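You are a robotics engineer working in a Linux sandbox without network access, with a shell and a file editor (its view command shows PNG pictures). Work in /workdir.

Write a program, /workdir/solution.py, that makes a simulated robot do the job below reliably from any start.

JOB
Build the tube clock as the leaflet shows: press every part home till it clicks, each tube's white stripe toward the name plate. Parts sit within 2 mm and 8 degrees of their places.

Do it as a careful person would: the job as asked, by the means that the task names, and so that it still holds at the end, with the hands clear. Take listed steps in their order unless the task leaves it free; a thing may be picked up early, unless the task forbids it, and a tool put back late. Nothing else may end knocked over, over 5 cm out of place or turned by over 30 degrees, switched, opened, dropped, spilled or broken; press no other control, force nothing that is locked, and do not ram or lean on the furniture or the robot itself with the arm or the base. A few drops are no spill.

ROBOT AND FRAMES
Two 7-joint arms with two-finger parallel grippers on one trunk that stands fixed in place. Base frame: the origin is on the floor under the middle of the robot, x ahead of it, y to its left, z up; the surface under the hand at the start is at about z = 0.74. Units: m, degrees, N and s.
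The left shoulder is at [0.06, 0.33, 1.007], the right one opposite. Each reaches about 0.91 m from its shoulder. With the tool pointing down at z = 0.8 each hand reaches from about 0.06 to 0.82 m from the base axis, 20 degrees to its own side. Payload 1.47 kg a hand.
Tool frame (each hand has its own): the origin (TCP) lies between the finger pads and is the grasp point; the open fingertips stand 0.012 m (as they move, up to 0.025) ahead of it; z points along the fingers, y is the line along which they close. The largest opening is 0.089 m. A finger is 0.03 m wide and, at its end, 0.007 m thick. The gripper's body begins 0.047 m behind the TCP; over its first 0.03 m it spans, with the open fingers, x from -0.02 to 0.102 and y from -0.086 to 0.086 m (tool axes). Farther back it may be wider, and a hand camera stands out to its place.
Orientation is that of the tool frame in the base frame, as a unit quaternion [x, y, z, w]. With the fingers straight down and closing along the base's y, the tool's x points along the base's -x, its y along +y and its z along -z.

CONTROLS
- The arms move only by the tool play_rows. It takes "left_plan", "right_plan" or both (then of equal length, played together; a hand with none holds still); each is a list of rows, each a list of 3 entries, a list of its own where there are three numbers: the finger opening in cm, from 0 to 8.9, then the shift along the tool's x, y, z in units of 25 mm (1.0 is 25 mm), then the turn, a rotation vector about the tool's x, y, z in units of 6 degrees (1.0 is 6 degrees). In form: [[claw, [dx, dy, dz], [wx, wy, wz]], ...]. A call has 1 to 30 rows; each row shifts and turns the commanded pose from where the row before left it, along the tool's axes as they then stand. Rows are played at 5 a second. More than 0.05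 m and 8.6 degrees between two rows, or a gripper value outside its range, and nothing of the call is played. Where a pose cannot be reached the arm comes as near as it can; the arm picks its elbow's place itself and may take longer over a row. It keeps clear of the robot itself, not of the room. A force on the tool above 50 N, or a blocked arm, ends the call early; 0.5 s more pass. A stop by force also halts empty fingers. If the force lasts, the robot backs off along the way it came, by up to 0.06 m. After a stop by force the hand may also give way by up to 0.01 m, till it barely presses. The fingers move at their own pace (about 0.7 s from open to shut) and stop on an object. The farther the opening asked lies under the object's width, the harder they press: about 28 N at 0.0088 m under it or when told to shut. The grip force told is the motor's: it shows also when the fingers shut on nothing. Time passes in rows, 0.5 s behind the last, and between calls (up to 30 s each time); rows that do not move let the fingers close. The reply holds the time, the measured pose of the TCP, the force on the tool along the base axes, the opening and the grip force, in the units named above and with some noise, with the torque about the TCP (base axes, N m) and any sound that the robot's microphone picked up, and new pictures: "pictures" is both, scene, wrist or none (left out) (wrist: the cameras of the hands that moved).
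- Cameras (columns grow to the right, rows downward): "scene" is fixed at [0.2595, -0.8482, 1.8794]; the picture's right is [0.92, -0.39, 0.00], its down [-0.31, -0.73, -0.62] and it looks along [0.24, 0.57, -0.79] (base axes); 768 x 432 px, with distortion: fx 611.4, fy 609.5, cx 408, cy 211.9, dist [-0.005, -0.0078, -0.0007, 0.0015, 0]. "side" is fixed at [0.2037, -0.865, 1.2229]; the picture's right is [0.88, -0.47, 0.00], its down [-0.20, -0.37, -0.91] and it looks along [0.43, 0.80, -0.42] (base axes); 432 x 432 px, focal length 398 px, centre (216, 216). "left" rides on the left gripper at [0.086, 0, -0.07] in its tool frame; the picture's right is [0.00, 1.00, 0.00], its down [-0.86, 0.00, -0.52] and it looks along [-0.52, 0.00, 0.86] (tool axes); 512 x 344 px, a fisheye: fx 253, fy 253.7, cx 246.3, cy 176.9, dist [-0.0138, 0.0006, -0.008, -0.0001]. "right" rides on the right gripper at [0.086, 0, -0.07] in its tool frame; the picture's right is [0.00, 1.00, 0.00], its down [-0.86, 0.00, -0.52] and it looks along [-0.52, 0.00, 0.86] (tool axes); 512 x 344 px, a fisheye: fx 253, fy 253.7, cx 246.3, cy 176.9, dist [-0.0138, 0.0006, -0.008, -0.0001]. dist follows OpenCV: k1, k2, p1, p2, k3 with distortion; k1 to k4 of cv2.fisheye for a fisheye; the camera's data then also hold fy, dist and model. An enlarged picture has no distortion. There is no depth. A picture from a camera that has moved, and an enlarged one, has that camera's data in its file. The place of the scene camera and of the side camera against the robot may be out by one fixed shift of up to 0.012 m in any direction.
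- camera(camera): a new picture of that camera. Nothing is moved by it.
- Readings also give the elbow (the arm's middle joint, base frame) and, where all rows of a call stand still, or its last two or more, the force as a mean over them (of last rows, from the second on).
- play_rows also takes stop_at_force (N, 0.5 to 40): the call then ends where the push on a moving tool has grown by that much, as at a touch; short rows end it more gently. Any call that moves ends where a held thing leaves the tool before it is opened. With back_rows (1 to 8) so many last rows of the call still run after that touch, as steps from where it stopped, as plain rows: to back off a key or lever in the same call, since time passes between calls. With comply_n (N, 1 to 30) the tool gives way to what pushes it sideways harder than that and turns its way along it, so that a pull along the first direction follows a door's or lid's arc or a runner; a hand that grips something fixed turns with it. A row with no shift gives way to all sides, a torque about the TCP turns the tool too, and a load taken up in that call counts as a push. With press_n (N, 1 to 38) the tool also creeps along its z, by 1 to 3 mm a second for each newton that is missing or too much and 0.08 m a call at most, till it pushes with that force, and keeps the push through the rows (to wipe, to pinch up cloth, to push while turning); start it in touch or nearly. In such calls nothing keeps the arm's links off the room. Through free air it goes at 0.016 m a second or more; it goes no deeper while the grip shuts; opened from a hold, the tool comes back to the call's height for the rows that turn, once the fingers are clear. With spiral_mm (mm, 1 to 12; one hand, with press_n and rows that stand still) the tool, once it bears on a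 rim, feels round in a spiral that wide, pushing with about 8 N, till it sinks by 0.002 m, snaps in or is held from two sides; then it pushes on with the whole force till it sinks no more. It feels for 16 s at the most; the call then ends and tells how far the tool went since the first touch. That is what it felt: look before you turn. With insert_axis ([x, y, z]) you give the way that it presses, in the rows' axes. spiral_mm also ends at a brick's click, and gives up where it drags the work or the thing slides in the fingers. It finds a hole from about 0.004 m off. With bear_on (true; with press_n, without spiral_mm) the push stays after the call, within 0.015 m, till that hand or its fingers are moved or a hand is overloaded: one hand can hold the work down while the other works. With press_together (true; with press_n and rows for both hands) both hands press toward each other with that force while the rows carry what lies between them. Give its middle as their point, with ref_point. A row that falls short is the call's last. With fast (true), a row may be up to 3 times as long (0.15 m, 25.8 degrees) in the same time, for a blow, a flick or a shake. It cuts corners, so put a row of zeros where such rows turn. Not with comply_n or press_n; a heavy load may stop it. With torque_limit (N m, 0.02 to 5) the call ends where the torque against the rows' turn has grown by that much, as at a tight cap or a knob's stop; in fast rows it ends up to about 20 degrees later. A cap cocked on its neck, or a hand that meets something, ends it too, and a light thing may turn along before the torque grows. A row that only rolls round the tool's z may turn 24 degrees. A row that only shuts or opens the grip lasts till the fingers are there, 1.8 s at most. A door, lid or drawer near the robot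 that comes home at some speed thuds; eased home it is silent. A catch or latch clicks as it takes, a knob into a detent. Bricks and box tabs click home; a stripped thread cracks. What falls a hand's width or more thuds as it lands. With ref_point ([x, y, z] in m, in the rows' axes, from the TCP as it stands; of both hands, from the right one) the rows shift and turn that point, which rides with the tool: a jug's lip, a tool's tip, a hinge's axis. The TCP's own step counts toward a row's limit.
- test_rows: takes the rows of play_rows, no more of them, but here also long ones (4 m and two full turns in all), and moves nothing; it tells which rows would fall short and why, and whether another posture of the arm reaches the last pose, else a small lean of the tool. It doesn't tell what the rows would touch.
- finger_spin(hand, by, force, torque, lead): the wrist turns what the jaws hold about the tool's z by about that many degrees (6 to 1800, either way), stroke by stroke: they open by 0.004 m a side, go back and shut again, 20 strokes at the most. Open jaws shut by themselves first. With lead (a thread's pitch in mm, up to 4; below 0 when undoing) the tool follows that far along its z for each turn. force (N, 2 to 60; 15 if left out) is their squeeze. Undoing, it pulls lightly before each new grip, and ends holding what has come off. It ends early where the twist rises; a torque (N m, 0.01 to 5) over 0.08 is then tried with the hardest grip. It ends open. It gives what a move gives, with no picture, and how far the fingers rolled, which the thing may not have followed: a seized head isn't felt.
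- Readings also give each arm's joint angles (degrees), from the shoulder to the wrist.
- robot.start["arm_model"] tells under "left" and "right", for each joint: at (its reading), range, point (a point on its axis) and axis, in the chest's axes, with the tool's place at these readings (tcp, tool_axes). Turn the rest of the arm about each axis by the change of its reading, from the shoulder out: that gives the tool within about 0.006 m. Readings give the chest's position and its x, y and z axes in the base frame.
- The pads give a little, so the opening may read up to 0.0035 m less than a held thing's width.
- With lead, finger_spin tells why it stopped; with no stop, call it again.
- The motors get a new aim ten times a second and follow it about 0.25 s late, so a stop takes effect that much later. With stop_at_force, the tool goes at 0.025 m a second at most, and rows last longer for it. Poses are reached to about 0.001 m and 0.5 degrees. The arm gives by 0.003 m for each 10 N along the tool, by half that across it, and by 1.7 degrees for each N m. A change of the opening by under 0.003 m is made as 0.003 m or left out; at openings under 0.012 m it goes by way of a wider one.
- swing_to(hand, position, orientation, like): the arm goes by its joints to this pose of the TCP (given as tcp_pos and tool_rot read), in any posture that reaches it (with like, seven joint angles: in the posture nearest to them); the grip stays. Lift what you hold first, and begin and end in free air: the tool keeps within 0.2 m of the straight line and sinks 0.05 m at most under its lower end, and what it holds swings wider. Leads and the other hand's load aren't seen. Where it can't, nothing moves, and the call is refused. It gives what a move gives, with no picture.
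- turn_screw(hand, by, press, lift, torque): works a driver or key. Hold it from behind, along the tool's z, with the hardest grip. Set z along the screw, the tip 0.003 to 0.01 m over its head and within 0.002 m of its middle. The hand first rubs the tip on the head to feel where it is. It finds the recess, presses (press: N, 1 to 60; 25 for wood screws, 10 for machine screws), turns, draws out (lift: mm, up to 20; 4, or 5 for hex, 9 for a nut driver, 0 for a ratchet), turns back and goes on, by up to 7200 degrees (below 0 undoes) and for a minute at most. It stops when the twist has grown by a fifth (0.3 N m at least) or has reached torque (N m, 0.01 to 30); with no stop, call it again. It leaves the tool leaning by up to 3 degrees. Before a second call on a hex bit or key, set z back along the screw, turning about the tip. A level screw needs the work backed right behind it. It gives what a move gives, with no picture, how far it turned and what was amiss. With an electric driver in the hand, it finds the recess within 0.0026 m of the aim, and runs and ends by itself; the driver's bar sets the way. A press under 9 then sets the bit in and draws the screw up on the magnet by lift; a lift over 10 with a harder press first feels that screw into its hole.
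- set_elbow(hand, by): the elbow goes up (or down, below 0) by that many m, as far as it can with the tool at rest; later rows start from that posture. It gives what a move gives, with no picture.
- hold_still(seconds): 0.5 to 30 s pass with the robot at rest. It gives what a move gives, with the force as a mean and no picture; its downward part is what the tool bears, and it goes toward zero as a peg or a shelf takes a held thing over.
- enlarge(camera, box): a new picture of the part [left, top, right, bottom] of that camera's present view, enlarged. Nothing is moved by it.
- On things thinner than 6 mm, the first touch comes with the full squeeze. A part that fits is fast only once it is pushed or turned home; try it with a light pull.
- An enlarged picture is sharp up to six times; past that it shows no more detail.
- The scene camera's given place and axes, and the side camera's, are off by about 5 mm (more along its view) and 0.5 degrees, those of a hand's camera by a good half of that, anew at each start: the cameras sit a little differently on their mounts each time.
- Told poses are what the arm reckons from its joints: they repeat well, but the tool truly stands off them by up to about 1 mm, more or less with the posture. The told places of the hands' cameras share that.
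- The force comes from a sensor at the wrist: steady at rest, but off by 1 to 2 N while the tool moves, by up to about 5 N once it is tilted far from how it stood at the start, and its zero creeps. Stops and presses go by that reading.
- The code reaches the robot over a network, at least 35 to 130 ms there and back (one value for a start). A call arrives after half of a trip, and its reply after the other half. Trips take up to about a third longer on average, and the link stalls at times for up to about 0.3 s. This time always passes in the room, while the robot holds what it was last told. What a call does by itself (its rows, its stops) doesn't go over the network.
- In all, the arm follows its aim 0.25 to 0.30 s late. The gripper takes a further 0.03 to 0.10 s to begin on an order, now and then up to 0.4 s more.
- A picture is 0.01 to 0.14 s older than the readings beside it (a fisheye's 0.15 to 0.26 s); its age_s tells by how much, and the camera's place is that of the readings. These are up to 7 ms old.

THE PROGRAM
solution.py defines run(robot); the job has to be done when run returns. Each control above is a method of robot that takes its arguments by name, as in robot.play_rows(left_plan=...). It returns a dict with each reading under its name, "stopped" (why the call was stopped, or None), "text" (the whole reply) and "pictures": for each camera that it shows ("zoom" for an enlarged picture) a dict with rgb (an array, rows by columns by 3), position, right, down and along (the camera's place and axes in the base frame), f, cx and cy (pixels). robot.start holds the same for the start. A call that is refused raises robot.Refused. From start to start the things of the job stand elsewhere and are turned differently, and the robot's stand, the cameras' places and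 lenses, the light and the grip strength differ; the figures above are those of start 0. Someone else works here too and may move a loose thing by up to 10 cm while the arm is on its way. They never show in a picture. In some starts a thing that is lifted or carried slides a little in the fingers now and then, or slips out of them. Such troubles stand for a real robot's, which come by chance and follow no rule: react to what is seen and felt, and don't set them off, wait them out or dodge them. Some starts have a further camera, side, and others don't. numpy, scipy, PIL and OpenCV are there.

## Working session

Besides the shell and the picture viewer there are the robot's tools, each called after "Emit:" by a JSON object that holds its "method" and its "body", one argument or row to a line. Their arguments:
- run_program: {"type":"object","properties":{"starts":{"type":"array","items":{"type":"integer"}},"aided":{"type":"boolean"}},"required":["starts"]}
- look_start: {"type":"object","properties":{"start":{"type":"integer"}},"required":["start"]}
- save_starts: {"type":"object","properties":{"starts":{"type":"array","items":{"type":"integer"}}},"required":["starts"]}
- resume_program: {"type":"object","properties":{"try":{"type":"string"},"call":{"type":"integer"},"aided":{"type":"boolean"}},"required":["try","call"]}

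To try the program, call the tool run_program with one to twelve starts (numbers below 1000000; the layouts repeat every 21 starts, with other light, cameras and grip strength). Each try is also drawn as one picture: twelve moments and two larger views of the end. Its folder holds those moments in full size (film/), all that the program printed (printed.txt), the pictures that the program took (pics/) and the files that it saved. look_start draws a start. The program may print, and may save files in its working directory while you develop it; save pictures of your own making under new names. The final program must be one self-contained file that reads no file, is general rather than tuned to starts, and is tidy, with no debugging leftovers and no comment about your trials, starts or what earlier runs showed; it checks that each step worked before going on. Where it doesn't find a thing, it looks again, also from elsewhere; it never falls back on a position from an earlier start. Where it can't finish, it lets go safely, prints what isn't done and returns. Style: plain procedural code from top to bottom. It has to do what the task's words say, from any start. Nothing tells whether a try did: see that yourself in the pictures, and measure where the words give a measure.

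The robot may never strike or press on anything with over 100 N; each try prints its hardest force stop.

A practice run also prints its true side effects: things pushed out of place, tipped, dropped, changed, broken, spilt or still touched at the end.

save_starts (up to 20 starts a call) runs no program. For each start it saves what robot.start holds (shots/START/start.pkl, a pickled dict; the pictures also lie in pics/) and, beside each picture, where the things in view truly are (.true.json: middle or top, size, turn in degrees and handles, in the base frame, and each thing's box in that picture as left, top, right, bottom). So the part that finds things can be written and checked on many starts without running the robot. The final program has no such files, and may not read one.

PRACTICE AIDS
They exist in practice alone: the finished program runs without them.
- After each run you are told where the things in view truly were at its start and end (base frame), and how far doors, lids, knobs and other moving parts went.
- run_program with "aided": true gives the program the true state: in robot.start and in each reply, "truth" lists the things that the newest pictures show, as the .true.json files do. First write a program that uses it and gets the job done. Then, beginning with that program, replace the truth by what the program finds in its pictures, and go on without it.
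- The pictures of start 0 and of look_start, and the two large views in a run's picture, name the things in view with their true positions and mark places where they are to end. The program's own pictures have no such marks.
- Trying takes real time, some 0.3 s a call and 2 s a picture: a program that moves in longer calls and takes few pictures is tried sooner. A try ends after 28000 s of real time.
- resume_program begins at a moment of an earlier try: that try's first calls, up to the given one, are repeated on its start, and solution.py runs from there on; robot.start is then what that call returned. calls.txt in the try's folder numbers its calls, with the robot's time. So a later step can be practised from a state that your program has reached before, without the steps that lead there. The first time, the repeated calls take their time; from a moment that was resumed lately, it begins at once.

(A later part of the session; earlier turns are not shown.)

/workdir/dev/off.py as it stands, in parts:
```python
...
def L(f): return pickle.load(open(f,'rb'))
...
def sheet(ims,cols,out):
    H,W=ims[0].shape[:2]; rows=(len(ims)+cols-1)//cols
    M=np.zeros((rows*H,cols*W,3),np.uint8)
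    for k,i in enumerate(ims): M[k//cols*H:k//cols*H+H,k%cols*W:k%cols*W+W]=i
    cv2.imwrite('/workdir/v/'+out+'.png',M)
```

```bash
cd /workdir; cat dev/exp4.py; cat dev/off.py
```

```text
import pickle
np.set_printoptions(precision=2,suppress=True,linewidth=160)
KIND={'clock plinth':'plinth','logic module':'logic','timer module':'timer','power module':'power','buzzer module':'buzzer','smoked hood':'hood','brass knob':'knob','dot lamp':'lamp','glow tube':'tube'}
def tpose(t): return shift(t['centre'][0],t['centre'][1],TABLE_Z)@spin(Z,t['yaw'])
N=[0]
def keep(name,z,**kw):
    N[0]+=1; pickle.dump(dict({k:v for k,v in z.items() if k!='layers'},**kw),open('%03d_%s.pkl'%(N[0],name),'wb'))
def six(T): return np.r_[T[:3,3]*1000,turn_vector(T)]
GR={'timer':((-2,1.9),18,8.8),'logic':((-7,1.6),17,8.8),'buzzer':((0,2),16,8.8),'power':((-6,1.5),17,8.8),'hood':((0,0),40,10),'knob':((0,0),22,2.5),'lamp':((0,0),11,9.5),'tube':((0,0),19,30)}
def run(robot):
    learn_arms(robot.start)
    T={}
    def add(r):
        for t in r.get('truth',[]): T[t['name'],tuple(t['centre'])]=t
    add(robot.start)
    park=lambda h: swing(robot,h,shift(0.28,0.5 if h=='left' else -0.5,1.03)@tool_down(35 if h=='left' else -35))
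    park('right')
    PL={}
    for h,s in (('left',1),('right',-1)):
        swing(robot,h,shift(0.5,0.3*s,1.05)@tool_down(0,40)); add(robot.camera(camera=h))
        P=tpose([t for t in T.values() if 'plinth' in t['name']][0])
        az=heading(P[:3,3]-ARMS[h]['points'][0]); pics=[]
        for roll,dx in ((-120,0.03),(0,-0.03),(120,0.0)):
            swing(robot,h,shift(*place(P,[dx,0,0.15+dx]))@tool_down(az+roll)); robot.hold_still(seconds=0.5)
            pics.append(close_up(robot,h,corners_of('plinth',P),0)); keep('cal',pics[-1])
        rings=[(c,v,tr and len(v)>4) for c,v,tr in SHAPES['plinth']]
        p,s_,m=fit_pose(pics,rings,P,[5,5,0,0,0,3],6,[2,2,3,.4,.4,.4])
        p,s_,m2=fit_pose([remount(z,m) for z in pics],SHAPES['plinth'],p,[5,5,0,0,0,3],1,[2,2,3,.4,.4,.4])
        ARMS[h]['fix']=m@m2; PL[h]=p
        print(h,'cal',six(m@m2),s_,six(inverse(P)@p))
        park(h)
    things=[(KIND[t['name']],tpose(t)) for t in T.values()]
    seats=[(k,shift(x*MM,0.027,0.0236)) for k,(x,_,_) in MODULES.items()]+[('hood',shift(0,0.027,0.0236))]+[('knob',shift(x*MM,.027,.030)) for x in KNOB_XS]+[('lamp',shift(x*MM,-.026,.0245)) for x in LAMP_XS]+[('tube',shift(x*MM,-.026,.024)) for x in TUBE_XS[:3]]
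    last=None; done=[]; seats=seats[:4]; rng=np.random.default_rng(1)
    for kind,seat in seats:
        (gx,gy),w,fl=GR[kind]; plan=None
        for i,(k,P) in enumerate(things):
            if k!=kind or plan: continue
            for h in sorted(HANDS,key=lambda h:np.linalg.norm(P[:3,3]-ARMS[h]['points'][0])):
                for phi in (0,180):
                    G=shift(gx*MM,gy*MM,fl*MM+tip_reach(w*MM))@tool_down(phi)
                    if not plan and all(joints_for(h,x) is not None for x in (P@G,raised(P@G,0.12),PL[h]@seat@G,raised(PL[h]@seat@G,0.085)@shift(-0.04,0,0))): plan=i,h,P,G
        if not plan: print('no plan',kind); continue
        i,h,P,G=plan; things.pop(i); arm=ARMS[h]
        if last and last!=h: park(last)
        last=h
        swing(robot,h,raised(P@G,0.12)); move_straight(robot,h,raised(P@G,0.07)); set_opening(robot,h,w*MM+0.014)
        z=close_up(robot,h,corners_of(kind,P)); rnd=kind in('knob','lamp','tube')
        P2,s,_=fit_pose([z],SHAPES[kind],P,[4,4,0,0,0,0 if rnd else 3],3); keep('hov_'+kind,z,P=P2)
        print('==',kind,h,'fit',six(inverse(P)@P2),round(s,2)); P=P2
        move_straight(robot,h,raised(P@G,0.02)); r=move_straight(robot,h,P@G,0.01,stop_at_force=4)
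        print(' down',r['stopped'],six(inverse(P@G)@arm['tool']))
        r=set_opening(robot,h,0); print(' gap',arm['gap'],r[h+'_grip_force'],r[h+'_ft_force'])
        H=inverse(arm['tool'])@P; H=shift(y=-place(H,[gx*MM,gy*MM,0.012])[1])@H
        r=move_straight(robot,h,raised(arm['tool'],0.12),0.02); print(' lift',r['stopped'],arm['gap'])
        def inhand(tag):
            P=arm['tool']@H; z=close_up(robot,h,corners_of(kind,P),0.006)
            P2,s,_=fit_pose([z],SHAPES[kind],P,[1,1,1,1,2,0 if rnd else 1],2); keep(tag+kind,z,P=P2,P0=P)
            print(' inhand',six(inverse(P)@P2),round(s,2),arm['gap'])
            return inverse(arm['tool'])@P2
        goal=PL[h]@seat@G
        swing(robot,h,raised(goal,0.085)@shift(-0.04,0,0)); robot.hold_still(seconds=0.5)
        inhand('held_')
        S=PL[h]@seat
        z=close_up(robot,h,place(S,[[-.06,-.06,0],[.06,.06,0],[-.06,.06,0],[.06,-.06,0]]),0)
        solids=SHAPES['plinth']+[(c,place(s_,v),False) for k,s_ in done for c,v,_ in SHAPES[k]]+[(c,place(inverse(PL[h])@arm['tool']@H,v),False) for c,v,_ in SHAPES[kind]]
        p,s,_=fit_pose([z],solids,PL[h],[2,2,0,0,0,1],1.5); keep('seat_'+kind,z,P=p)
        print(' plinth',six(inverse(PL[h])@p),round(s,2)); PL[h]=p; S=p@seat
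        if rnd: H=inverse(G)@shift(*(G@H)[:3,3])
        goal=S@inverse(H)
        err=lambda: six(inverse(S)@arm['tool']@H)
        up=0.016 if kind=='knob' else 0.012
        move_straight(robot,h,raised(goal,0.04)); print(' a40',err())
        def wig(r,n,turns,yaw=0):
            a=np.arange(n*turns+1)*2*np.pi/n; p=np.stack([r*np.cos(a),r*np.sin(a),0*a],1); p[0]=0; p[-1]=0
            y=yaw*np.sin(a*1.5); y[-1]=0
            return [[0,(d/25).tolist(),[0,0,float(w/6)]] for d,w in zip(np.diff(p,axis=0),np.diff(y))]
        def trial(name,rows,**kw):
            r=play(robot,h,rows,**kw); print('  T',kind,name,off,err(),r[h+'_ft_force'],r.get('heard'),bool(r['stopped'])); return r.get('heard')
        heard=None
        for rep in range(3):
            off=np.round(rng.normal(0,0.4,2),1) if rep else np.zeros(2)
            g=S@shift(*off*MM)@inverse(H)
            for name,rows,kw in (('w3',wig(0.8,8,2),dict(press_n=3)),('w2big',wig(1.3,8,3,0.6),dict(press_n=2)),('c',still_rows(h,12),dict(press_n=5,comply_n=1))):
                if heard: break
                move_straight(robot,h,raised(arm['tool'],0.012)); swing(robot,h,raised(g,0.02))
                move_straight(robot,h,raised(g,0.009),0.01)
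                heard=trial(name,rows,**kw)
        move_straight(robot,h,raised(arm['tool'],0.012)) if not heard else 0
        if not heard:
            swing(robot,h,raised(goal,0.02)); move_straight(robot,h,raised(goal,0.009),0.01)
            heard=trial('w3',wig(0.8,8,2),press_n=3)
        for F in (8,12,16,20,24,28):
            if heard: break
            heard=trial('P%d'%F,still_rows(h,8),press_n=F,comply_n=2,bear_on=True)
        r=play(robot,h,still_rows(h,5),press_n=1); print(' ease',err(),r[h+'_ft_force'],r.get('heard'))
        set_opening(robot,h,w*MM+0.008)
        move_straight(robot,h,raised(arm['tool'],0.07))
        z=close_up(robot,h,corners_of(kind,S)); P2,s,_=fit_pose([z],SHAPES[kind],S,[.2,.2,3,0,0,0 if rnd else 1],2); keep('done_'+kind,z,P=P2)
        print(' seen',six(inverse(S)@P2),round(s,2))
        move_straight(robot,h,raised(arm['tool'],0.04))
        done.append((kind,seat))
    park(last)
import glob,pickle,sys,time
for f in ('a_geom','b_model','c_vision'): exec(open(f'/workdir/src/{f}.py').read())
np.set_printoptions(precision=2,suppress=True,linewidth=160)
def L(f): return pickle.load(open(f,'rb'))
KIND={'clock plinth':'plinth','logic module':'logic','timer module':'timer','power module':'power','buzzer module':'buzzer','smoked hood':'hood','brass knob':'knob','dot lamp':'lamp','glow tube':'tube'}
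def tpose(t): return shift(t['centre'][0],t['centre'][1],TABLE_Z)@spin(Z,t['yaw'])
def prep(z,mount=np.eye(4)):
    z=dict(z,pose=camera_pose(z)@mount); z['mount']=z['pose']
    z['layers']=cv2.split(cv2.GaussianBlur(z['rgb'].astype(np.float32),(0,0),0.8))
    z['free']=np.ones(z['rgb'].shape[:2],np.uint8)
    return z
def show(z,solids,pose,half=None,size=400,text='',found=True):
    c=project(z,place(pose,np.concatenate([s[1] for s in solids])))
    m=(c.min(0)+c.max(0))/2; half=half or (c.max(0)-c.min(0)).max()*0.6+5
    k=size/2/half
    A=np.array([[k,0,size/2-k*m[0]],[0,k,size/2-k*m[1]]])
    im=cv2.warpAffine(z['rgb'],A,(size,size),flags=cv2.INTER_CUBIC)
    im=np.clip(im*(200/np.percentile(im,97)),0,255).astype(np.uint8)[...,::-1].copy()
    for i,(_,V,tr) in enumerate(solids):
        P,n=outline(z,V,pose); uv=project(z,place(pose,P))
        lab=draw_solids(z,solids,pose,z['free'].shape)
        for u in uv[sample(lab,uv-1.5*n,0)==i+1]@A[:,:2].T+A[:,2]: cv2.circle(im,tuple(np.round(u*16).astype(int)),16,(0,255,0) if tr else (255,0,255),-1,cv2.LINE_AA,4)
    cv2.putText(im,text,(3,14),0,0.45,(0,255,255),1)
    return im
def sheet(ims,cols,out):
    H,W=ims[0].shape[:2]; rows=(len(ims)+cols-1)//cols
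    M=np.zeros((rows*H,cols*W,3),np.uint8)
    for k,i in enumerate(ims): M[k//cols*H:k//cols*H+H,k%cols*W:k%cols*W+W]=i
    cv2.imwrite('/workdir/v/'+out+'.png',M)
```

View /workdir/start0/pics/000_scene.png

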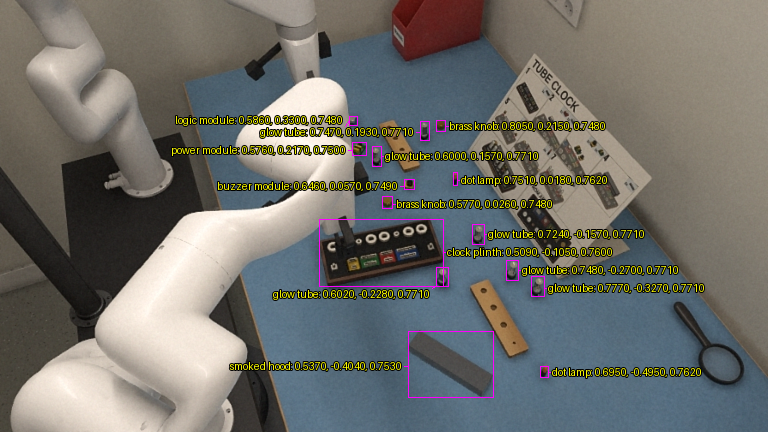

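```bash
cd /workdir; ls runs/010_start22 runs/014_start6 shots/0 shots/0/*; cat runs/014_start6/printed.txt | head -120; ls v | head -80
```

```text
shots/0/start.pkl

runs/010_start22:
cal_left_0.pkl
cal_left_0.png
cal_left_1.pkl
cal_left_1.png
cal_left_2.pkl
cal_left_2.png
cal_right_0.pkl
cal_right_0.png
cal_right_1.pkl
cal_right_1.png
cal_right_2.pkl
cal_right_2.png
calls.txt
film
film.png
hov_left_0.pkl
hov_left_0.png
hov_left_1.pkl
hov_left_1.png
hov_left_2.pkl
hov_left_2.png
hov_left_3.pkl
hov_left_3.png
hov_left_4.pkl
hov_left_4.png
hov_left_5.pkl
hov_left_5.png
hov_right_0.pkl
hov_right_0.png
hov_right_1.pkl
hov_right_1.png
hov_right_2.pkl
hov_right_2.png
hov_right_3.pkl
hov_right_3.png
pics
printed.txt
solution.py
start.pkl
sv_left_0.pkl
sv_left_0.png
sv_left_1.pkl
sv_left_1.png
sv_left_2.pkl
sv_left_2.png
sv_left_3.pkl
sv_left_3.png
sv_right_0.pkl
sv_right_0.png
sv_right_1.pkl
sv_right_1.png
sv_right_2.pkl
sv_right_2.png
sv_right_3.pkl
sv_right_3.png
svz_left_0.pkl
svz_left_0.png
svz_left_1.pkl
svz_left_1.png
svz_left_2.pkl
svz_left_2.png
svz_left_3.pkl
svz_left_3.png
svz_right_0.pkl
svz_right_0.png
svz_right_1.pkl
svz_right_1.png
svz_right_2.pkl
svz_right_2.png
svz_right_3.pkl
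svz_right_3.png
truth.pkl

runs/014_start6:
001_cal.pkl
002_cal.pkl
003_cal.pkl
004_cal.pkl
005_cal.pkl
006_cal.pkl
007_hov_timer.pkl
008_held_timer.pkl
009_seat_timer.pkl
010_done_timer.pkl
011_hov_logic.pkl
012_held_logic.pkl
013_seat_logic.pkl
014_done_logic.pkl
015_hov_buzzer.pkl
016_held_buzzer.pkl
017_seat_buzzer.pkl
018_done_buzzer.pkl
019_hov_power.pkl
020_held_power.pkl
021_seat_power.pkl
022_done_power.pkl
calls.txt
film
film.png
pics
printed.txt
solution.py

shots/0:
pics
start.pkl

shots/0/pics:
000_left.json
000_left.png
000_left.true.json
000_right.json
000_right.png
000_right.true.json
000_scene.json
000_scene.png
000_scene.true.json
000_side.json
000_side.png
000_side.true.json
left cal [ 0.53  1.38 -0.07 -0.29  0.   -0.03] 0.9798962386511024 [ 0.97 -2.06 -0.   -0.    0.    0.25]
right cal [ 0.45  0.95  0.96 -0.1  -0.01 -0.28] 0.8957219251336899 [-1.6  -0.59 -0.    0.    0.    0.19]
== timer left fit [ 0.14  0.21  0.   -0.    0.   -0.07] 0.94
 down None [-0.   -0.17  0.7  -0.08  0.21 -0.18]
 gap 0.0176 27.8 [0.6, -0.4, 0.2]
 lift None 0.0176
 inhand [ 0.27 -0.28 -0.25  0.22  0.49  0.16] 0.66 0.0176
 plinth [ 0.04  0.19 -0.    0.   -0.   -0.  ] 1.0
 a40 [ 0.23  0.81 40.2  -0.02 -0.02 -0.26]
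  T timer w3 [0. 0.] [ 0.29 -0.1   6.41 -0.03 -0.18 -0.18] [0.3, 0.5, 3.2] None False
  T timer w2big [0. 0.] [-0.12 -0.15  6.29  0.15  0.13 -0.02] [-0.3, 0.0, 1.1] None False
  T timer c [0. 0.] [ 0.41  0.61  5.82 -0.21 -0.33 -0.1 ] [0.5, 0.2, 4.7] None False
  T timer w3 [0.1 0.3] [ 0.26  0.31  5.9  -0.02 -0.02 -0.1 ] [0.3, 0.3, 2.9] None False
  T timer w2big [0.1 0.3] [-0.05 -0.1   6.1  -0.09  0.07 -0.02] [-0.8, 0.4, 1.7] None False
  T timer c [0.1 0.3] [ 0.19  0.45  5.72 -0.37 -0.32 -0.02] [-0.3, 0.8, 6.3] None False
  T timer w3 [ 0.1 -0.5] [-0.05 -0.25  5.7   0.13 -0.2  -0.02] [1.2, 0.8, 2.6] None False
  T timer w2big [ 0.1 -0.5] [-0.13  0.02  6.01 -0.26  0.08 -0.18] [0.6, 0.5, 0.4] None False
  T timer c [ 0.1 -0.5] [ 0.72  0.14  5.72 -0.06 -0.51 -0.34] [0.2, 0.5, 4.5] None False
  T timer w3 [ 0.1 -0.5] [-0.28  0.2   5.6   0.13 -0.2  -0.1 ] [0.4, 1.0, 2.6] None False
  T timer P8 [ 0.1 -0.5] [-0.3   0.11  5.41  0.12 -0.36 -0.1 ] [-0.8, 1.5, 7.9] None False
  T timer P12 [ 0.1 -0.5] [-0.41  0.13  5.21  0.26 -0.53 -0.1 ] [-2.4, 1.5, 12.3] None False
  T timer P16 [ 0.1 -0.5] [-0.31 -0.03  5.02  0.48 -0.95 -0.09] [-0.7, 1.8, 15.5] None False
  T timer P20 [ 0.1 -0.5] [-0.48 -0.05  4.73  0.7  -1.22 -0.09] [-1.3, 0.3, 19.3] None False
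  T timer P24 [ 0.1 -0.5] [-0.63  0.03  4.63  0.77 -1.3  -0.09] [-2.2, 1.5, 23.9] None False
  T timer P28 [ 0.1 -0.5] [-0.72 -0.09  4.45  0.98 -1.73 -0.09] [0.5, 0.4, 26.5] None False
 ease [-3.5  -1.46  5.8   1.13 -0.84 -0.09] [9.7, -3.4, 2.4] None
 seen [ 0.   -0.04 -0.97  0.   -0.    0.02] 0.25
== logic left fit [-2.11 -1.4   0.    0.    0.   -0.14] 0.99
 down None [-0.2  -0.53  0.99 -0.05  0.1  -0.12]
 gap 0.0168 28.1 [0.5, 0.5, 0.3]
 lift None 0.0168
 inhand [ 0.31 -0.01  0.04 -0.02  1.21 -0.04] 0.57 0.0168
 plinth [-0.48 -0.81  0.   -0.    0.    0.26] 0.99
 a40 [ 0.33  0.99 39.78  0.22  0.09 -0.21]
  T logic w3 [0. 0.] [-0.   -0.12  6.49  0.13  0.01 -0.21] [0.5, 0.6, 3.3] None False
  T logic w2big [0. 0.] [-0.78  0.25  6.39 -0.27  0.13 -0.37] [-1.9, 2.6, 1.6] None False
  T logic c [0. 0.] [ 0.09  0.46  6.36 -0.07 -0.46  0.2 ] [0.8, 0.3, 4.3] None False
  T logic w3 [0.4 0.2] [ 0.86  1.07  6.43  0.03 -0.22  0.2 ] [1.0, -0.5, 2.7] None False
  T logic w2big [0.4 0.2] [ 0.41  1.16  6.34  0.1  -0.31 -0.12] [1.0, 0.8, 2.1] None False
  T logic c [0.4 0.2] [ 1.09  1.1   6.15 -0.13 -1.1  -0.05] [-0.6, 1.3, 5.3] None False
  T logic w3 [-0.2  0.2] [-0.17  0.76  6.21  0.28 -0.16  0.04] [1.5, 0.4, 3.0] None False
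  T logic w2big [-0.2  0.2] [-0.04 -0.13  6.29 -0.11  0.11  0.04] [0.2, 0.1, 0.3] None False
  T logic c [-0.2  0.2] [-0.01  0.62  6.15  0.41 -0.5  -0.12] [-0.2, 0.2, 4.5] None False
  T logic w3 [-0.2  0.2] [ 0.02 -0.01  6.29  0.13  0.01 -0.12] [0.5, 0.2, 1.7] None False
  T logic P8 [-0.2  0.2] [ 0.67  1.    6.33  0.43 -0.34 -0.21] [-0.4, 0.5, 7.1] None False
  T logic P12 [-0.2  0.2] [ 0.84  1.23  6.24  0.66 -0.44 -0.12] [-1.1, 0.5, 11.3] None False
  T logic P16 [-0.2  0.2] [ 0.75  1.25  6.24  0.66 -0.44 -0.12] [-0.9, 0.7, 15.1] None False
  T logic P20 [-0.2  0.2] [ 0.78  1.21  6.15  0.9  -0.54  0.04] [-2.0, 0.9, 21.3] None False
  T logic P24 [-0.2  0.2] [ 0.77  1.22  6.07  1.04 -0.71  0.04] [-1.1, 0.5, 23.3] None False
  T logic P28 [-0.2  0.2] [ 0.73  1.05  5.99  1.03 -0.87  0.2 ] [-1.2, 0.5, 27.6] None False
 ease [-2.93 -0.72  7.62  0.84 -0.29  0.36] [8.1, -0.5, 2.8] None
 seen [-0.01 -0.02  0.26  0.   -0.    0.31] 0.32
== buzzer left fit [ 0.23  1.31  0.   -0.    0.    0.01] 0.93
 down None [-0.04 -0.35 -0.12 -0.15  0.07  0.2 ]
 gap 0.0159 27.6 [0.2, 0.3, 1.5]
 lift None 0.0159
 inhand [-0.08  0.02  0.09 -0.03 -0.09 -0.04] 0.25 0.0159
 plinth [-0.16 -0.9  -0.   -0.   -0.    0.17] 1.0
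 a40 [ 0.76  0.   39.79  0.13 -0.09 -0.23]
  T buzzer w3 [0. 0.] [ 0.    0.33  5.79  0.13 -0.09 -0.23] [0.3, 0.0, 3.4] None False
  T buzzer w2big [0. 0.] [0.07 0.62 6.49 0.15 0.07 0.1 ] [2.2, -0.2, 1.0] None False
  T buzzer c [0. 0.] [ 1.08  1.29  5.89  0.25 -0.59  0.19] [1.3, 0.9, 5.2] None False
  T buzzer w3 [0.1 0.1] [-0.    0.58  5.59  0.38 -0.03  0.19] [2.4, 0.6, 2.4] None False
  T buzzer w2big [0.1 0.1] [0.05 0.52 6.79 0.15 0.07 0.18] [0.5, -0.7, 1.4] None False
  T buzzer c [0.1 0.1] [ 0.66  0.88  5.89  0.22 -0.02  0.18] [-0.4, -0.4, 4.0] None False
  T buzzer w3 [0.  0.2] [0.19 0.45 5.9  0.07 0.16 0.1 ] [0.5, 0.2, 3.3] None False
  T buzzer w2big [0.  0.2] [0.29 0.78 6.29 0.32 0.22 0.18] [2.0, 0.1, 2.1] None False
  T buzzer c [0.  0.2] [ 0.43  0.63  5.9  -0.12 -0.15  0.02] [-0.9, 0.2, 5.3] None False
  T buzzer w3 [0.  0.2] [ 0.14  0.78  5.7   0.04 -0.16  0.02] [1.9, 0.4, 2.5] None False
  T buzzer P8 [0.  0.2] [ 0.04  0.79  5.7   0.04 -0.16  0.02] [-0.4, 1.1, 7.2] None False
  T buzzer P12 [0.  0.2] [ 0.07  0.74  5.49  0.27 -0.43  0.02] [-0.6, 1.2, 12.5] None False
  T buzzer P16 [0.  0.2] [-0.63  0.51  4.49  0.18 -0.5  -0.06] [-1.5, 2.0, 16.2] None False
  T buzzer P20 [0.  0.2] [-1.32  0.98 -0.81  0.43 -0.44 -0.06] [-3.0, 3.2, 20.9] snap False
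 ease [-1.45 -0.06 -0.91  0.34 -0.52 -0.06] [6.3, -2.4, 0.2] None
 seen [-0.02 -0.07  2.28  0.    0.   -0.01] 0.4
== power left fit [-0.54 -2.11  0.   -0.    0.   -0.11] 0.78
 down None [-0.13  0.24 -0.01  0.01 -0.23 -0.13]
 gap 0.0168 27.5 [0.0, 0.0, 0.5]
 lift None 0.0168
 inhand [ 0.26 -0.01 -0.05  0.01  0.36  0.02] 0.62 0.0168
 plinth [-0.14 -0.16 -0.    0.   -0.   -0.14] 1.0
 a40 [ 0.11  0.1  40.42 -0.01 -0.23  0.11]
  T power w3 [0. 0.] [-0.14  0.43  6.02 -0.01 -0.23  0.03] [0.6, 0.2, 3.3] None False
  T power w2big [0. 0.] [ 0.14  0.25  6.67  0.19  0.24 -0.05] [-0.1, -0.3, 0.4] None False
  T power c [0. 0.] [ 0.15  0.63  6.51  0.08 -0.16 -0.05] [0.3, 0.1, 4.9] None False
  T power w3 [-0.3 -0.1] [-0.38  0.27  5.92  0.15 -0.24  0.02] [1.0, 0.3, 3.2] None False
  T power w2big [-0.3 -0.1] [-0.05  0.31  6.79  0.02  0.09  0.11] [0.1, -0.2, 1.3] None False
  T power c [-0.3 -0.1] [ 0.22  0.41  6.13  0.4  -1.24  0.02] [0.7, 0.6, 4.8] None False
  T power w3 [-0.2  0.2] [-0.39  0.41  6.    0.09  0.01  0.02] [0.3, 0.5, 2.1] None False
  T power w2big [-0.2  0.2] [-0.03  0.42  6.81 -0.16 -0.05  0.11] [-0.5, 0.4, 1.4] None False
  T power c [-0.2  0.2] [-0.29  0.41  6.11  0.08 -0.16  0.11] [0.2, -0.2, 4.6] None False
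  T power w3 [-0.2  0.2] [-0.61  0.36  6.11  0.08 -0.16  0.11] [0.7, 0.2, 2.0] None False
  T power P8 [-0.2  0.2] [-0.41  0.44  5.85  0.21 -0.49  0.11] [-0.4, 0.8, 6.8] None False
  T power P12 [-0.2  0.2] [-0.66  0.19  5.16  0.36 -0.67  0.11] [-0.9, 1.3, 11.9] None False
  T power P16 [-0.2  0.2] [-1.07  0.26  4.78  0.51 -0.84  0.11] [-1.3, 2.7, 16.4] None False
  T power P20 [-0.2  0.2] [-1.6   0.35 -0.12  0.67  0.04  0.11] [-2.9, 2.6, 21.4] snap False
 ease [-1.68  0.21 -0.03  0.91  0.1   0.11] [7.6, -3.2, 0.3] None
 seen [-0.04  0.11  2.22 -0.   -0.    0.25] 0.81
a.png
b.png
sc0.png
sc1.png
sc2.png
sc3.png
```

```bash
cd /workdir; cat > dev/t5.py <<'E'
exec(open('/workdir/dev/off.py').read())
fs=['runs/014_start6/002_cal.pkl','runs/014_start6/018_done_buzzer.pkl','runs/014_start6/022_done_power.pkl','runs/014_start6/013_seat_logic.pkl']
ims=[]
for f in fs:
    z=L(f); print(z['rgb'].shape)
    im=z['rgb'].astype(float); im=np.clip((im/np.percentile(im,99))**0.7*255,0,255).astype(np.uint8)
    ims.append(cv2.resize(im[...,::-1],(700,700),interpolation=cv2.INTER_CUBIC))
sheet(ims,2,'a')
E
python3 dev/t5.py
```

```text
(512, 512, 3)
(512, 512, 3)
(512, 512, 3)
(512, 512, 3)
```

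View /workdir/v/a.png

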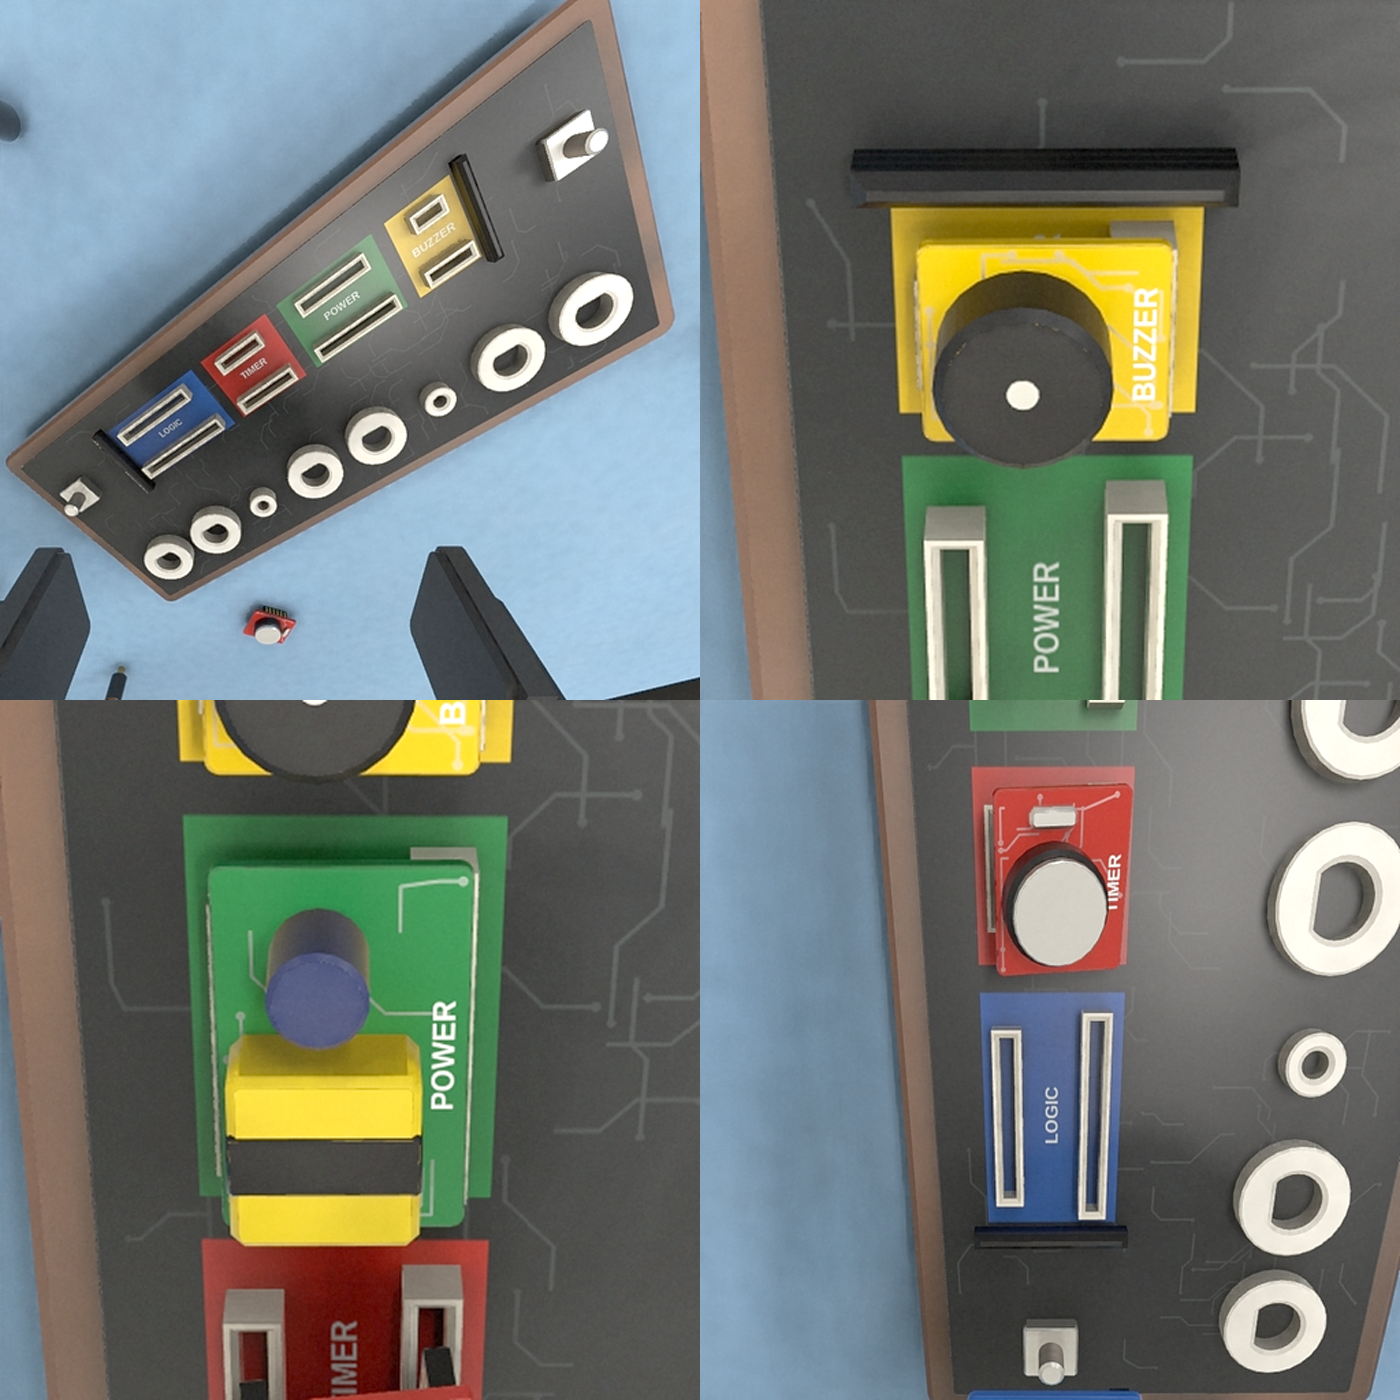

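```bash
cd /workdir; sed -n 1,200p dev/exp1.py | grep -n -i -B2 -A8 spiral | head -40; for s in 0 3 8 11; do awk '/^== /{p=($2=="timer"||$2=="logic"||$2=="buzzer"||$2=="power")} p' runs/011_start$s/printed.txt | grep -v -E "^ (down|gap|lift|a40)" | cut -c1-330; done | head -130
```

```text
74-        r=move_straight(robot,h,raised(goal,-0.003),0.004,stop_at_force=3)
75-        print(' touch',r['stopped'],six(inverse(S)@arm['tool']@H),r[h+'_ft_force'],r.get('sound'))
76:        r=play(robot,h,still_rows(h,10),press_n=26,spiral_mm=2)
77-        print(' press',r['stopped'],six(inverse(S)@arm['tool']@H),r[h+'_ft_force'],[l for l in r['text'].split('\n') if not l.startswith(('left_','right_','chest'))],[k for k in r if not k.startswith(('left_','right_'))])
78-        r=take_readings(robot.hold_still(seconds=0.5)); print(' after',six(inverse(S)@arm['tool']@H),r[h+'_ft_force'])
79-        inhand('pressed_')
80-        set_opening(robot,h,w*MM+0.008)
81-        move_straight(robot,h,raised(arm['tool'],0.07))
82-        z=close_up(robot,h,corners_of(kind,S)); P2,s,_=fit_pose([z],SHAPES[kind],S,[.2,.2,3,0,0,0 if rnd else 1],2); keep('done_'+kind,z,P=P2)
83-        print(' seen',six(inverse(S)@P2),round(s,2))
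84-        move_straight(robot,h,raised(arm['tool'],0.04))
== timer left fit [-0.55 -2.35  0.   -0.    0.   -0.23] 0.94
 inhand [ 0.13 -0.   -0.13 -0.09  0.08 -0.1 ] 0.47 0.0177
 inhand [ 0.24 -0.19 -0.17  0.05  0.29 -0.01] 0.49 0.0177
 plinth [-0.06 -0.34 -0.    0.   -0.   -0.05] 0.98
 above [-0.02  0.46 13.44  0.01 -0.04  0.15]
 touch stopped in row 5 (left hand): the force on the tool changed by as much as was asked; the commanded pose now lies on the row's line, as far along as the tool got [-0.56  0.68  4.84  0.01 -0.04  0.15] [0.3, 0.0, 1.2] None
 press stopped in row 10 (left hand): it sank and bears again, or is held from two sides; the commanded pose is now the measured one [-1.31  0.21 -2.07 -0.26  0.52 -0.88] [0.4, -0.3, 0.7] ['time: 72.2', "left joints allow a turn about the tool's z of: [50.0, -340.0]", 'the left tool went since the first touch: [0.0005, 0.0, -0.0
 after [-1.33  0.31 -2.07 -0.26  0.52 -0.88] [0.0, 0.7, 0.9]
 inhand [-0.   -0.29  0.17  0.16  0.33  0.12] 0.74 0.0177
 seen [-0.04  0.1   1.32 -0.   -0.   -0.19] 0.97
== logic left fit [ 1.07 -0.02  0.    0.    0.    0.18] 0.86
 inhand [ 0.3  -0.32 -0.08  0.02  0.62 -0.14] 0.48 0.0172
Traceback (most recent call last):
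  File "solution.py", line 453, in run
    swing(robot,h,raised(goal,0.085)@shift(-0.04,0,0)); robot.hold_still(seconds=0.5)
    ~~~~~^^^^^^^^^^^^^^^^^^^^^^^^^^^^^^^^^^^^^^^^^^^^^
  File "solution.py", line 346, in swing
    raise Setback("a pose is out of reach")
<run_path>.Setback: a pose is out of reach
== timer left fit [-0.67  1.07  0.   -0.    0.   -0.19] 1.0
 inhand [ 0.45 -0.06 -0.3   0.05  0.6   0.05] 0.58 0.0175
 inhand [ 0.2  -0.76  0.03  0.21  0.44  0.1 ] 0.97 0.0175
 plinth [-0.33 -0.55 -0.   -0.   -0.    0.01] 1.0
 above [ 0.5   0.68 13.46 -0.13  0.13 -0.05]
 touch stopped in row 4 (left hand): the force on the tool changed by as much as was asked; the commanded pose now lies on the row's line, as far along as the tool got [ 0.52 -0.04  5.16 -0.13  0.13 -0.05] [0.2, -0.3, 0.5] None
 press None [ 1.87 -1.84  3.65  0.86 -2.45 -2.2 ] [6.7, -2.9, 1.8] ['time: 82.8', "left joints allow a turn about the tool's z of: [120.0, -310.0]", 'the left tool went since the first touch: [-0.0024, 0.0016, -0.0011]'] ['stopped', 'text', 'time', "left joints allow a turn about the tool's z of", 'the left tool went since the f
 after [ 1.81 -1.8   3.74  0.91 -2.35 -2.1 ] [6.3, -2.7, 2.7]
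 inhand [ 0.22 -0.07 -0.13  0.21  0.53  0.29] 0.91 0.0175
 seen [-0.01 -0.06 -0.94  0.   -0.   -0.16] 0.25
== logic left fit [-0.34  0.49  0.    0.    0.    0.1 ] 0.92
 inhand [ 0.42 -0.05  0.21  0.02  0.46 -0.04] 0.83 0.0173
 inhand [ 0.13 -0.22  0.13  0.02  0.21 -0.  ] 0.56 0.0173
 plinth [ 0.27 -0.72  0.    0.   -0.   -0.16] 0.26
 above [ 0.13 -0.18 13.21 -0.02 -0.39  0.34]
 touch stopped in row 4 (left hand): the force on the tool changed by as much as was asked; the commanded pose now lies on the row's line, as far along as the tool got [-0.54  0.44  6.28  0.08 -0.19  0.08] [0.1, -0.7, 0.2] None
 press None [-0.48  0.62  4.16  0.29 -0.03  0.69] [-1.3, 1.7, 9.4] ['time: 129.0', "left joints allow a turn about the tool's z of: [110.0, -310.0]", 'the left tool went since the first touch: [-0.0001, 0.0001, -0.0002]'] ['stopped', 'text', 'time', "left joints allow a turn about the tool's z of", 'the left tool went since the 
 after [-0.54  0.7   4.16  0.29 -0.03  0.69] [-1.1, 1.5, 9.3]
 inhand [ 0.19  0.15 -0.02 -0.07  0.56 -0.04] 0.44 0.0167
 seen [ 0.02  0.11  1.17 -0.    0.    0.15] 0.32
== buzzer left fit [-0.71 -0.74  0.    0.    0.    0.06] 0.85
 inhand [ 0.25  0.14 -0.24 -0.07  0.22 -0.04] 0.37 0.0159
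 inhand [ 0.15 -0.06 -0.16 -0.    0.1  -0.02] 0.27 0.0159
 plinth [ 0.39 -0.58 -0.    0.    0.    0.22] 1.0
 above [ 0.15  0.21 13.15 -0.31 -0.09 -0.44]
 touch stopped in row 5 (left hand): the force on the tool changed by as much as was asked; the commanded pose now lies on the row's line, as far along as the tool got [ 0.02 -0.35  5.05 -0.21 -0.14  0.07] [0.0, -0.3, 0.4] None
 press stopped in row 10 (left hand): it sank and bears again, or is held from two sides; the commanded pose is now the measured one [-1.45  1.96 -1.95 -0.14  0.47  0.23] [0.6, -0.8, -0.3] ['time: 159.6', "left joints allow a turn about the tool's z of: [130.0, -300.0]", 'the left tool went since the first touch: [0.0016, 0.0006
 after [-1.45  1.96 -1.95 -0.14  0.47  0.23] [-0.4, -0.1, 0.6]
 inhand [-0.39 -0.03  0.26  0.02 -0.49  0.02] 0.32 0.0159
 seen [-0.    0.04  0.29 -0.    0.    0.13] 0.35
== power left fit [ 0.16 -0.66  0.    0.    0.    0.02] 0.77
 inhand [ 0.44 -0.51 -0.3  -0.03  0.19 -0.28] 0.69 0.0173
 inhand [ 0.16 -0.13 -0.2  -0.13 -0.03 -0.23] 0.4 0.0173
 plinth [-0.31 -0.19 -0.    0.    0.    0.01] 1.0
 above [ 0.15 -0.2  13.7  -0.05 -0.05  0.17]
 touch stopped in row 5 (left hand): the force on the tool changed by as much as was asked; the commanded pose now lies on the row's line, as far along as the tool got [-0.25  1.62  5.18  0.36 -0.    0.17] [1.4, -1.2, 0.9] None
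 press stopped in row 10 (left hand): it sank and bears again, or is held from two sides; the commanded pose is now the measured one [ 0.09  1.44 -1.87 -0.41 -0.25 -0.7 ] [1.0, -1.3, 0.5] ['time: 189.0', "left joints allow a turn about the tool's z of: [120.0, -300.0]", 'the left tool went since the first touch: [0.0005, 0.0002,
 after [ 0.09  1.44 -1.87 -0.41 -0.25 -0.7 ] [-0.3, -0.2, 0.7]
 inhand [-0.08  0.36  0.2   0.02  0.05  0.14] 0.5 0.0167
 seen [ 0.01 -0.09 -0.33  0.    0.   -0.09] 0.36
== timer left fit [-1.56  0.46  0.   -0.    0.    0.37] 0.97
 inhand [ 0.06 -0.03 -0.15 -0.    0.2  -0.01] 0.61 0.0175
 inhand [-0.61  0.1   0.39 -0.01 -0.61  0.02] 0.59 0.0175
 plinth [ 0.13 -0.06 -0.   -0.   -0.    0.03] 1.0
 above [-0.45 -0.08 13.17  0.21  0.26 -0.19]
 touch stopped in row 5 (left hand): the force on the tool changed by as much as was asked; the commanded pose now lies on the row's line, as far along as the tool got [-0.05  0.52  5.37  0.21  0.26 -0.27] [-0.2, 0.2, 1.2] None
 press None [-1.31  0.26  2.26  1.1  -0.32 -0.03] [5.4, -0.6, 6.0] ['time: 81.5', "left joints allow a turn about the tool's z of: [130.0, -260.0]", 'the left tool went since the first touch: [-0.0007, 0.0011, -0.003]'] ['stopped', 'text', 'time', "left joints allow a turn about the tool's z of", 'the left tool went since the fi
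 after [-1.31  0.26  2.26  1.1  -0.32 -0.03] [5.1, -0.4, 6.2]
 inhand [ 0.11 -0.49  0.06  0.13  0.26  0.03] 0.7 0.0175
 seen [-0.02  0.01  4.02  0.   -0.   -0.  ] 0.65
== logic left fit [-0.46  1.34  0.   -0.   -0.    0.12] 0.97
 inhand [ 0.17  0.37 -0.05 -0.02  0.2   0.08] 0.44 0.0168
 inhand [-0.44 -0.22  0.48  0.08 -0.86  0.08] 0.63 0.0168
 plinth [-0.    0.04  0.   -0.    0.    0.02] 1.0
 above [ 0.27  0.79 12.22 -0.45 -0.18 -0.26]
 touch stopped in row 4 (left hand): the force on the tool changed by as much as was asked; the commanded pose now lies on the row's line, as far along as the tool got [ 0.72 -0.03  5.58 -0.05  0.06  0.06] [-0.5, 0.3, 1.3] None
 press stopped in row 10 (left hand): it sank and bears again, or is held from two sides; the commanded pose is now the measured one [-0.26 -0.03 -1.43  0.77 -0.91  0.87] [0.6, -0.7, 0.2] ['time: 119.5', "left joints allow a turn about the tool's z of: [130.0, -270.0]", 'the left tool went since the first touch: [-0.0008, 0.0015
 after [-0.26 -0.03 -1.43  0.77 -0.91  0.87] [0.2, -0.4, 0.2]
 inhand [-0.38 -0.27  0.11 -0.07 -0.8  -0.27] 0.8 0.0168
 seen [-0.01 -0.19  1.07  0.   -0.    0.04] 0.89
== buzzer left fit [-1.27 -1.05  0.   -0.    0.    0.55] 0.94
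 inhand [ 0.19 -0.04 -0.15  0.01  0.16 -0.01] 0.25 0.0161
 inhand [-0.2   0.08  0.2   0.02 -0.24  0.01] 0.3 0.0161
 plinth [-0.05 -0.42  0.   -0.   -0.    0.1 ] 1.0
 above [-0.08 -0.23 12.59  0.45 -0.16 -0.01]
 touch stopped in row 4 (left hand): the force on the tool changed by as much as was asked; the commanded pose now lies on the row's line, as far along as the tool got [-0.17  0.29  6.01 -0.2  -0.   -0.01] [-0.1, -0.4, 0.2] None
 press stopped in row 10 (left hand): it sank and bears again, or is held from two sides; the commanded pose is now the measured one [-0.65  0.14 -2.59 -0.12 -1.06 -0.01] [0.3, -0.3, 0.3] ['time: 150.8', "left joints allow a turn about the tool's z of: [130.0, -250.0]", 'the left tool went since the first touch: [-0.0001, 0.0017
 after [-0.65  0.14 -2.59 -0.12 -1.06 -0.01] [0.4, -0.2, 0.4]
 inhand [-0.15  0.    0.12  0.   -0.17  0.01] 0.25 0.0161
 seen [-0.02  0.06 -0.31 -0.    0.   -0.  ] 0.88
== power left fit [ 1.7  -0.73  0.    0.   -0.    0.25] 0.86
 inhand [-0.28 -0.09  0.13  0.02 -0.74 -0.01] 0.44 0.0168
 inhand [ 0.23 -0.34  0.29  0.09  0.09 -0.06] 0.2 0.0168
 plinth [-0.46  0.08 -0.   -0.    0.   -0.01] 1.0
 above [ 0.33  0.44 13.01 -0.19 -0.03  0.43]
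 touch stopped in row 5 (left hand): the force on the tool changed by as much as was asked; the commanded pose now lies on the row's line, as far along as the tool got [-0.39  0.39  5.   -0.02 -0.03 -0.05] [0.2, -0.1, 0.3] None
 press stopped in row 10 (left hand): it sank and bears again, or is held from two sides; the commanded pose is now the measured one [ 2.92  0.37 -1.72  0.14  0.13 -0.05] [1.2, -0.4, 0.9] ['time: 183.4', "left joints allow a turn about the tool's z of: [310.0, -70.0]", 'the left tool went since the first touch: [-0.0007, -0.003,
 after [ 2.92  0.37 -1.72  0.14  0.13 -0.05] [0.3, -0.3, 0.8]
 inhand [-0.29 -0.43 -0.25  0.13 -0.48 -0.08] 0.68 0.0168
 seen [ 0.05  0.16  1.53 -0.    0.    0.09] 0.68
== timer left fit [-1.58 -0.11  0.   -0.    0.   -0.39] 1.0
 inhand [ 0.11 -0.09 -0.05  0.14  0.15  0.17] 0.59 0.018
 inhand [ 0.31 -0.2  -0.16  0.17  0.43  0.14] 0.58 0.018
 plinth [-0.18 -0.13 -0.   -0.   -0.    0.02] 1.0
 above [ 0.23  0.11 12.37  0.14 -0.11 -0.1 ]
 touch stopped in row 4 (left hand): the force on the tool changed by as much as was asked; the commanded pose now lies on the row's line, as far along as the tool got [ 0.4  -0.09  4.36  0.09  0.04  0.16] [0.0, 0.6, 0.1] None
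 press stopped in row 10 (left hand): it sank and bears again, or is held from two sides; the commanded pose is now the measured one [-1.18  0.9  -2.02 -0.38 -0.11  0.05] [-0.4, 0.3, -0.2] ['time: 68.9', "left joints allow a turn about the tool's z of: [300.0, -110.0]", 'the left tool went since the first touch: [-0.0021, -0.000
 after [-1.1   0.96 -2.02 -0.38 -0.11  0.05] [-0.6, 0.4, 0.3]
 inhand [-0.05 -0.39  0.13  0.21 -0.11  0.15] 0.75 0.018
 seen [-0.03  0.11  1.32 -0.    0.   -0.12] 0.94
== logic left fit [-0.61  1.1   0.   -0.    0.    0.41] 0.86
 inhand [ 0.13  0.19  0.13 -0.02  0.44  0.03] 0.38 0.0172
 inhand [ 0.1  -0.47 -0.15  0.05  0.3  -0.2 ] 0.56 0.0172
 plinth [-0.03 -0.21  0.   -0.    0.    0.04] 1.0
 above [ 0.21 -0.37 13.91 -0.19 -0.12 -0.18]
 touch stopped in row 4 (left hand): the force on the tool changed by as much as was asked; the commanded pose now lies on the row's line, as far along as the tool got [-0.37  0.31  5.5  -0.04 -0.07 -0.18] [0.0, -0.3, -0.3] None
 press stopped in row 10 (left hand): it sank and bears again, or is held from two sides; the commanded pose is now the measured one [-1.11  0.33 -2.09 -0.5   0.81  0.74] [0.9, -0.4, -0.7] ['time: 108.3', "left joints allow a turn about the tool's z of: [310.0, -100.0]", 'the left tool went since the first touch: [-0.0002, 0.0, 
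 after [-1.11  0.33 -2.09 -0.5   0.81  0.74] [0.3, 0.2, -0.1]
 inhand [-0.18 -0.23 -0.14  0.01 -0.3  -0.07] 0.63 0.0167
 seen [-0.03 -0.22  2.17  0.   -0.    0.21] 0.82
== buzzer left fit [ 0.04  0.09  0.   -0.    0.   -0.33] 0.95
 inhand [-0.21  0.27 -0.03 -0.08 -0.4  -0.01] 0.84 0.0161
 inhand [ 0.41 -0.12 -0.29  0.05  0.41  0.03] 0.38 0.0161
 plinth [-0.11  0.34  0.   -0.   -0.   -0.03] 1.0
 above [ 0.71  0.96 12.22 -0.11 -0.1   0.2 ]
 touch stopped in row 4 (left hand): the force on the tool changed by as much as was asked; the commanded pose now lies on the row's line, as far along as the tool got [-0.17  1.28  6.11  0.35  0.05 -0.21] [-0.5, 0.1, -0.2] None
 press stopped in row 10 (left hand): it sank and bears again, or is held from two sides; the commanded pose is now the measured one [ 0.22  1.24 -2.2  -2.01  0.23 -0.06] [-0.3, 0.4, 0.5] ['time: 146.9', "left joints allow a turn about the tool's z of: [300.0, -120.0]", 'the left tool went since the first touch: [-0.0014, 0.0012
```

```bash
cd /workdir; cat > dev/v.py <<'E'
exec(open('/workdir/dev/off.py').read())
cols=int(sys.argv[1]); S=int(sys.argv[2]); ims=[]
for g in sys.argv[3:]:
  for f in sorted(glob.glob(g)):
    z=L(f)
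    im=z['rgb'].astype(float); im=np.clip((im/np.percentile(im,99))**0.7*255,0,255).astype(np.uint8)
    im=cv2.resize(im[...,::-1],(S,S),interpolation=cv2.INTER_CUBIC); cv2.putText(im,f[5:-4],(3,14),0,0.5,(0,255,255),1); ims.append(im)
sheet(ims,cols,'a')
E
python3 dev/v.py 3 450 'runs/011_start3/*_pressed_timer.pkl' 'runs/011_start8/*_pressed_timer.pkl' 'runs/011_start11/*_pressed_timer.pkl' 'runs/011_start3/*_done_timer.pkl' 'runs/011_start8/*_done_timer.pkl' 'runs/014_start6/*_done_timer.pkl'
```

```text
(no output)
```

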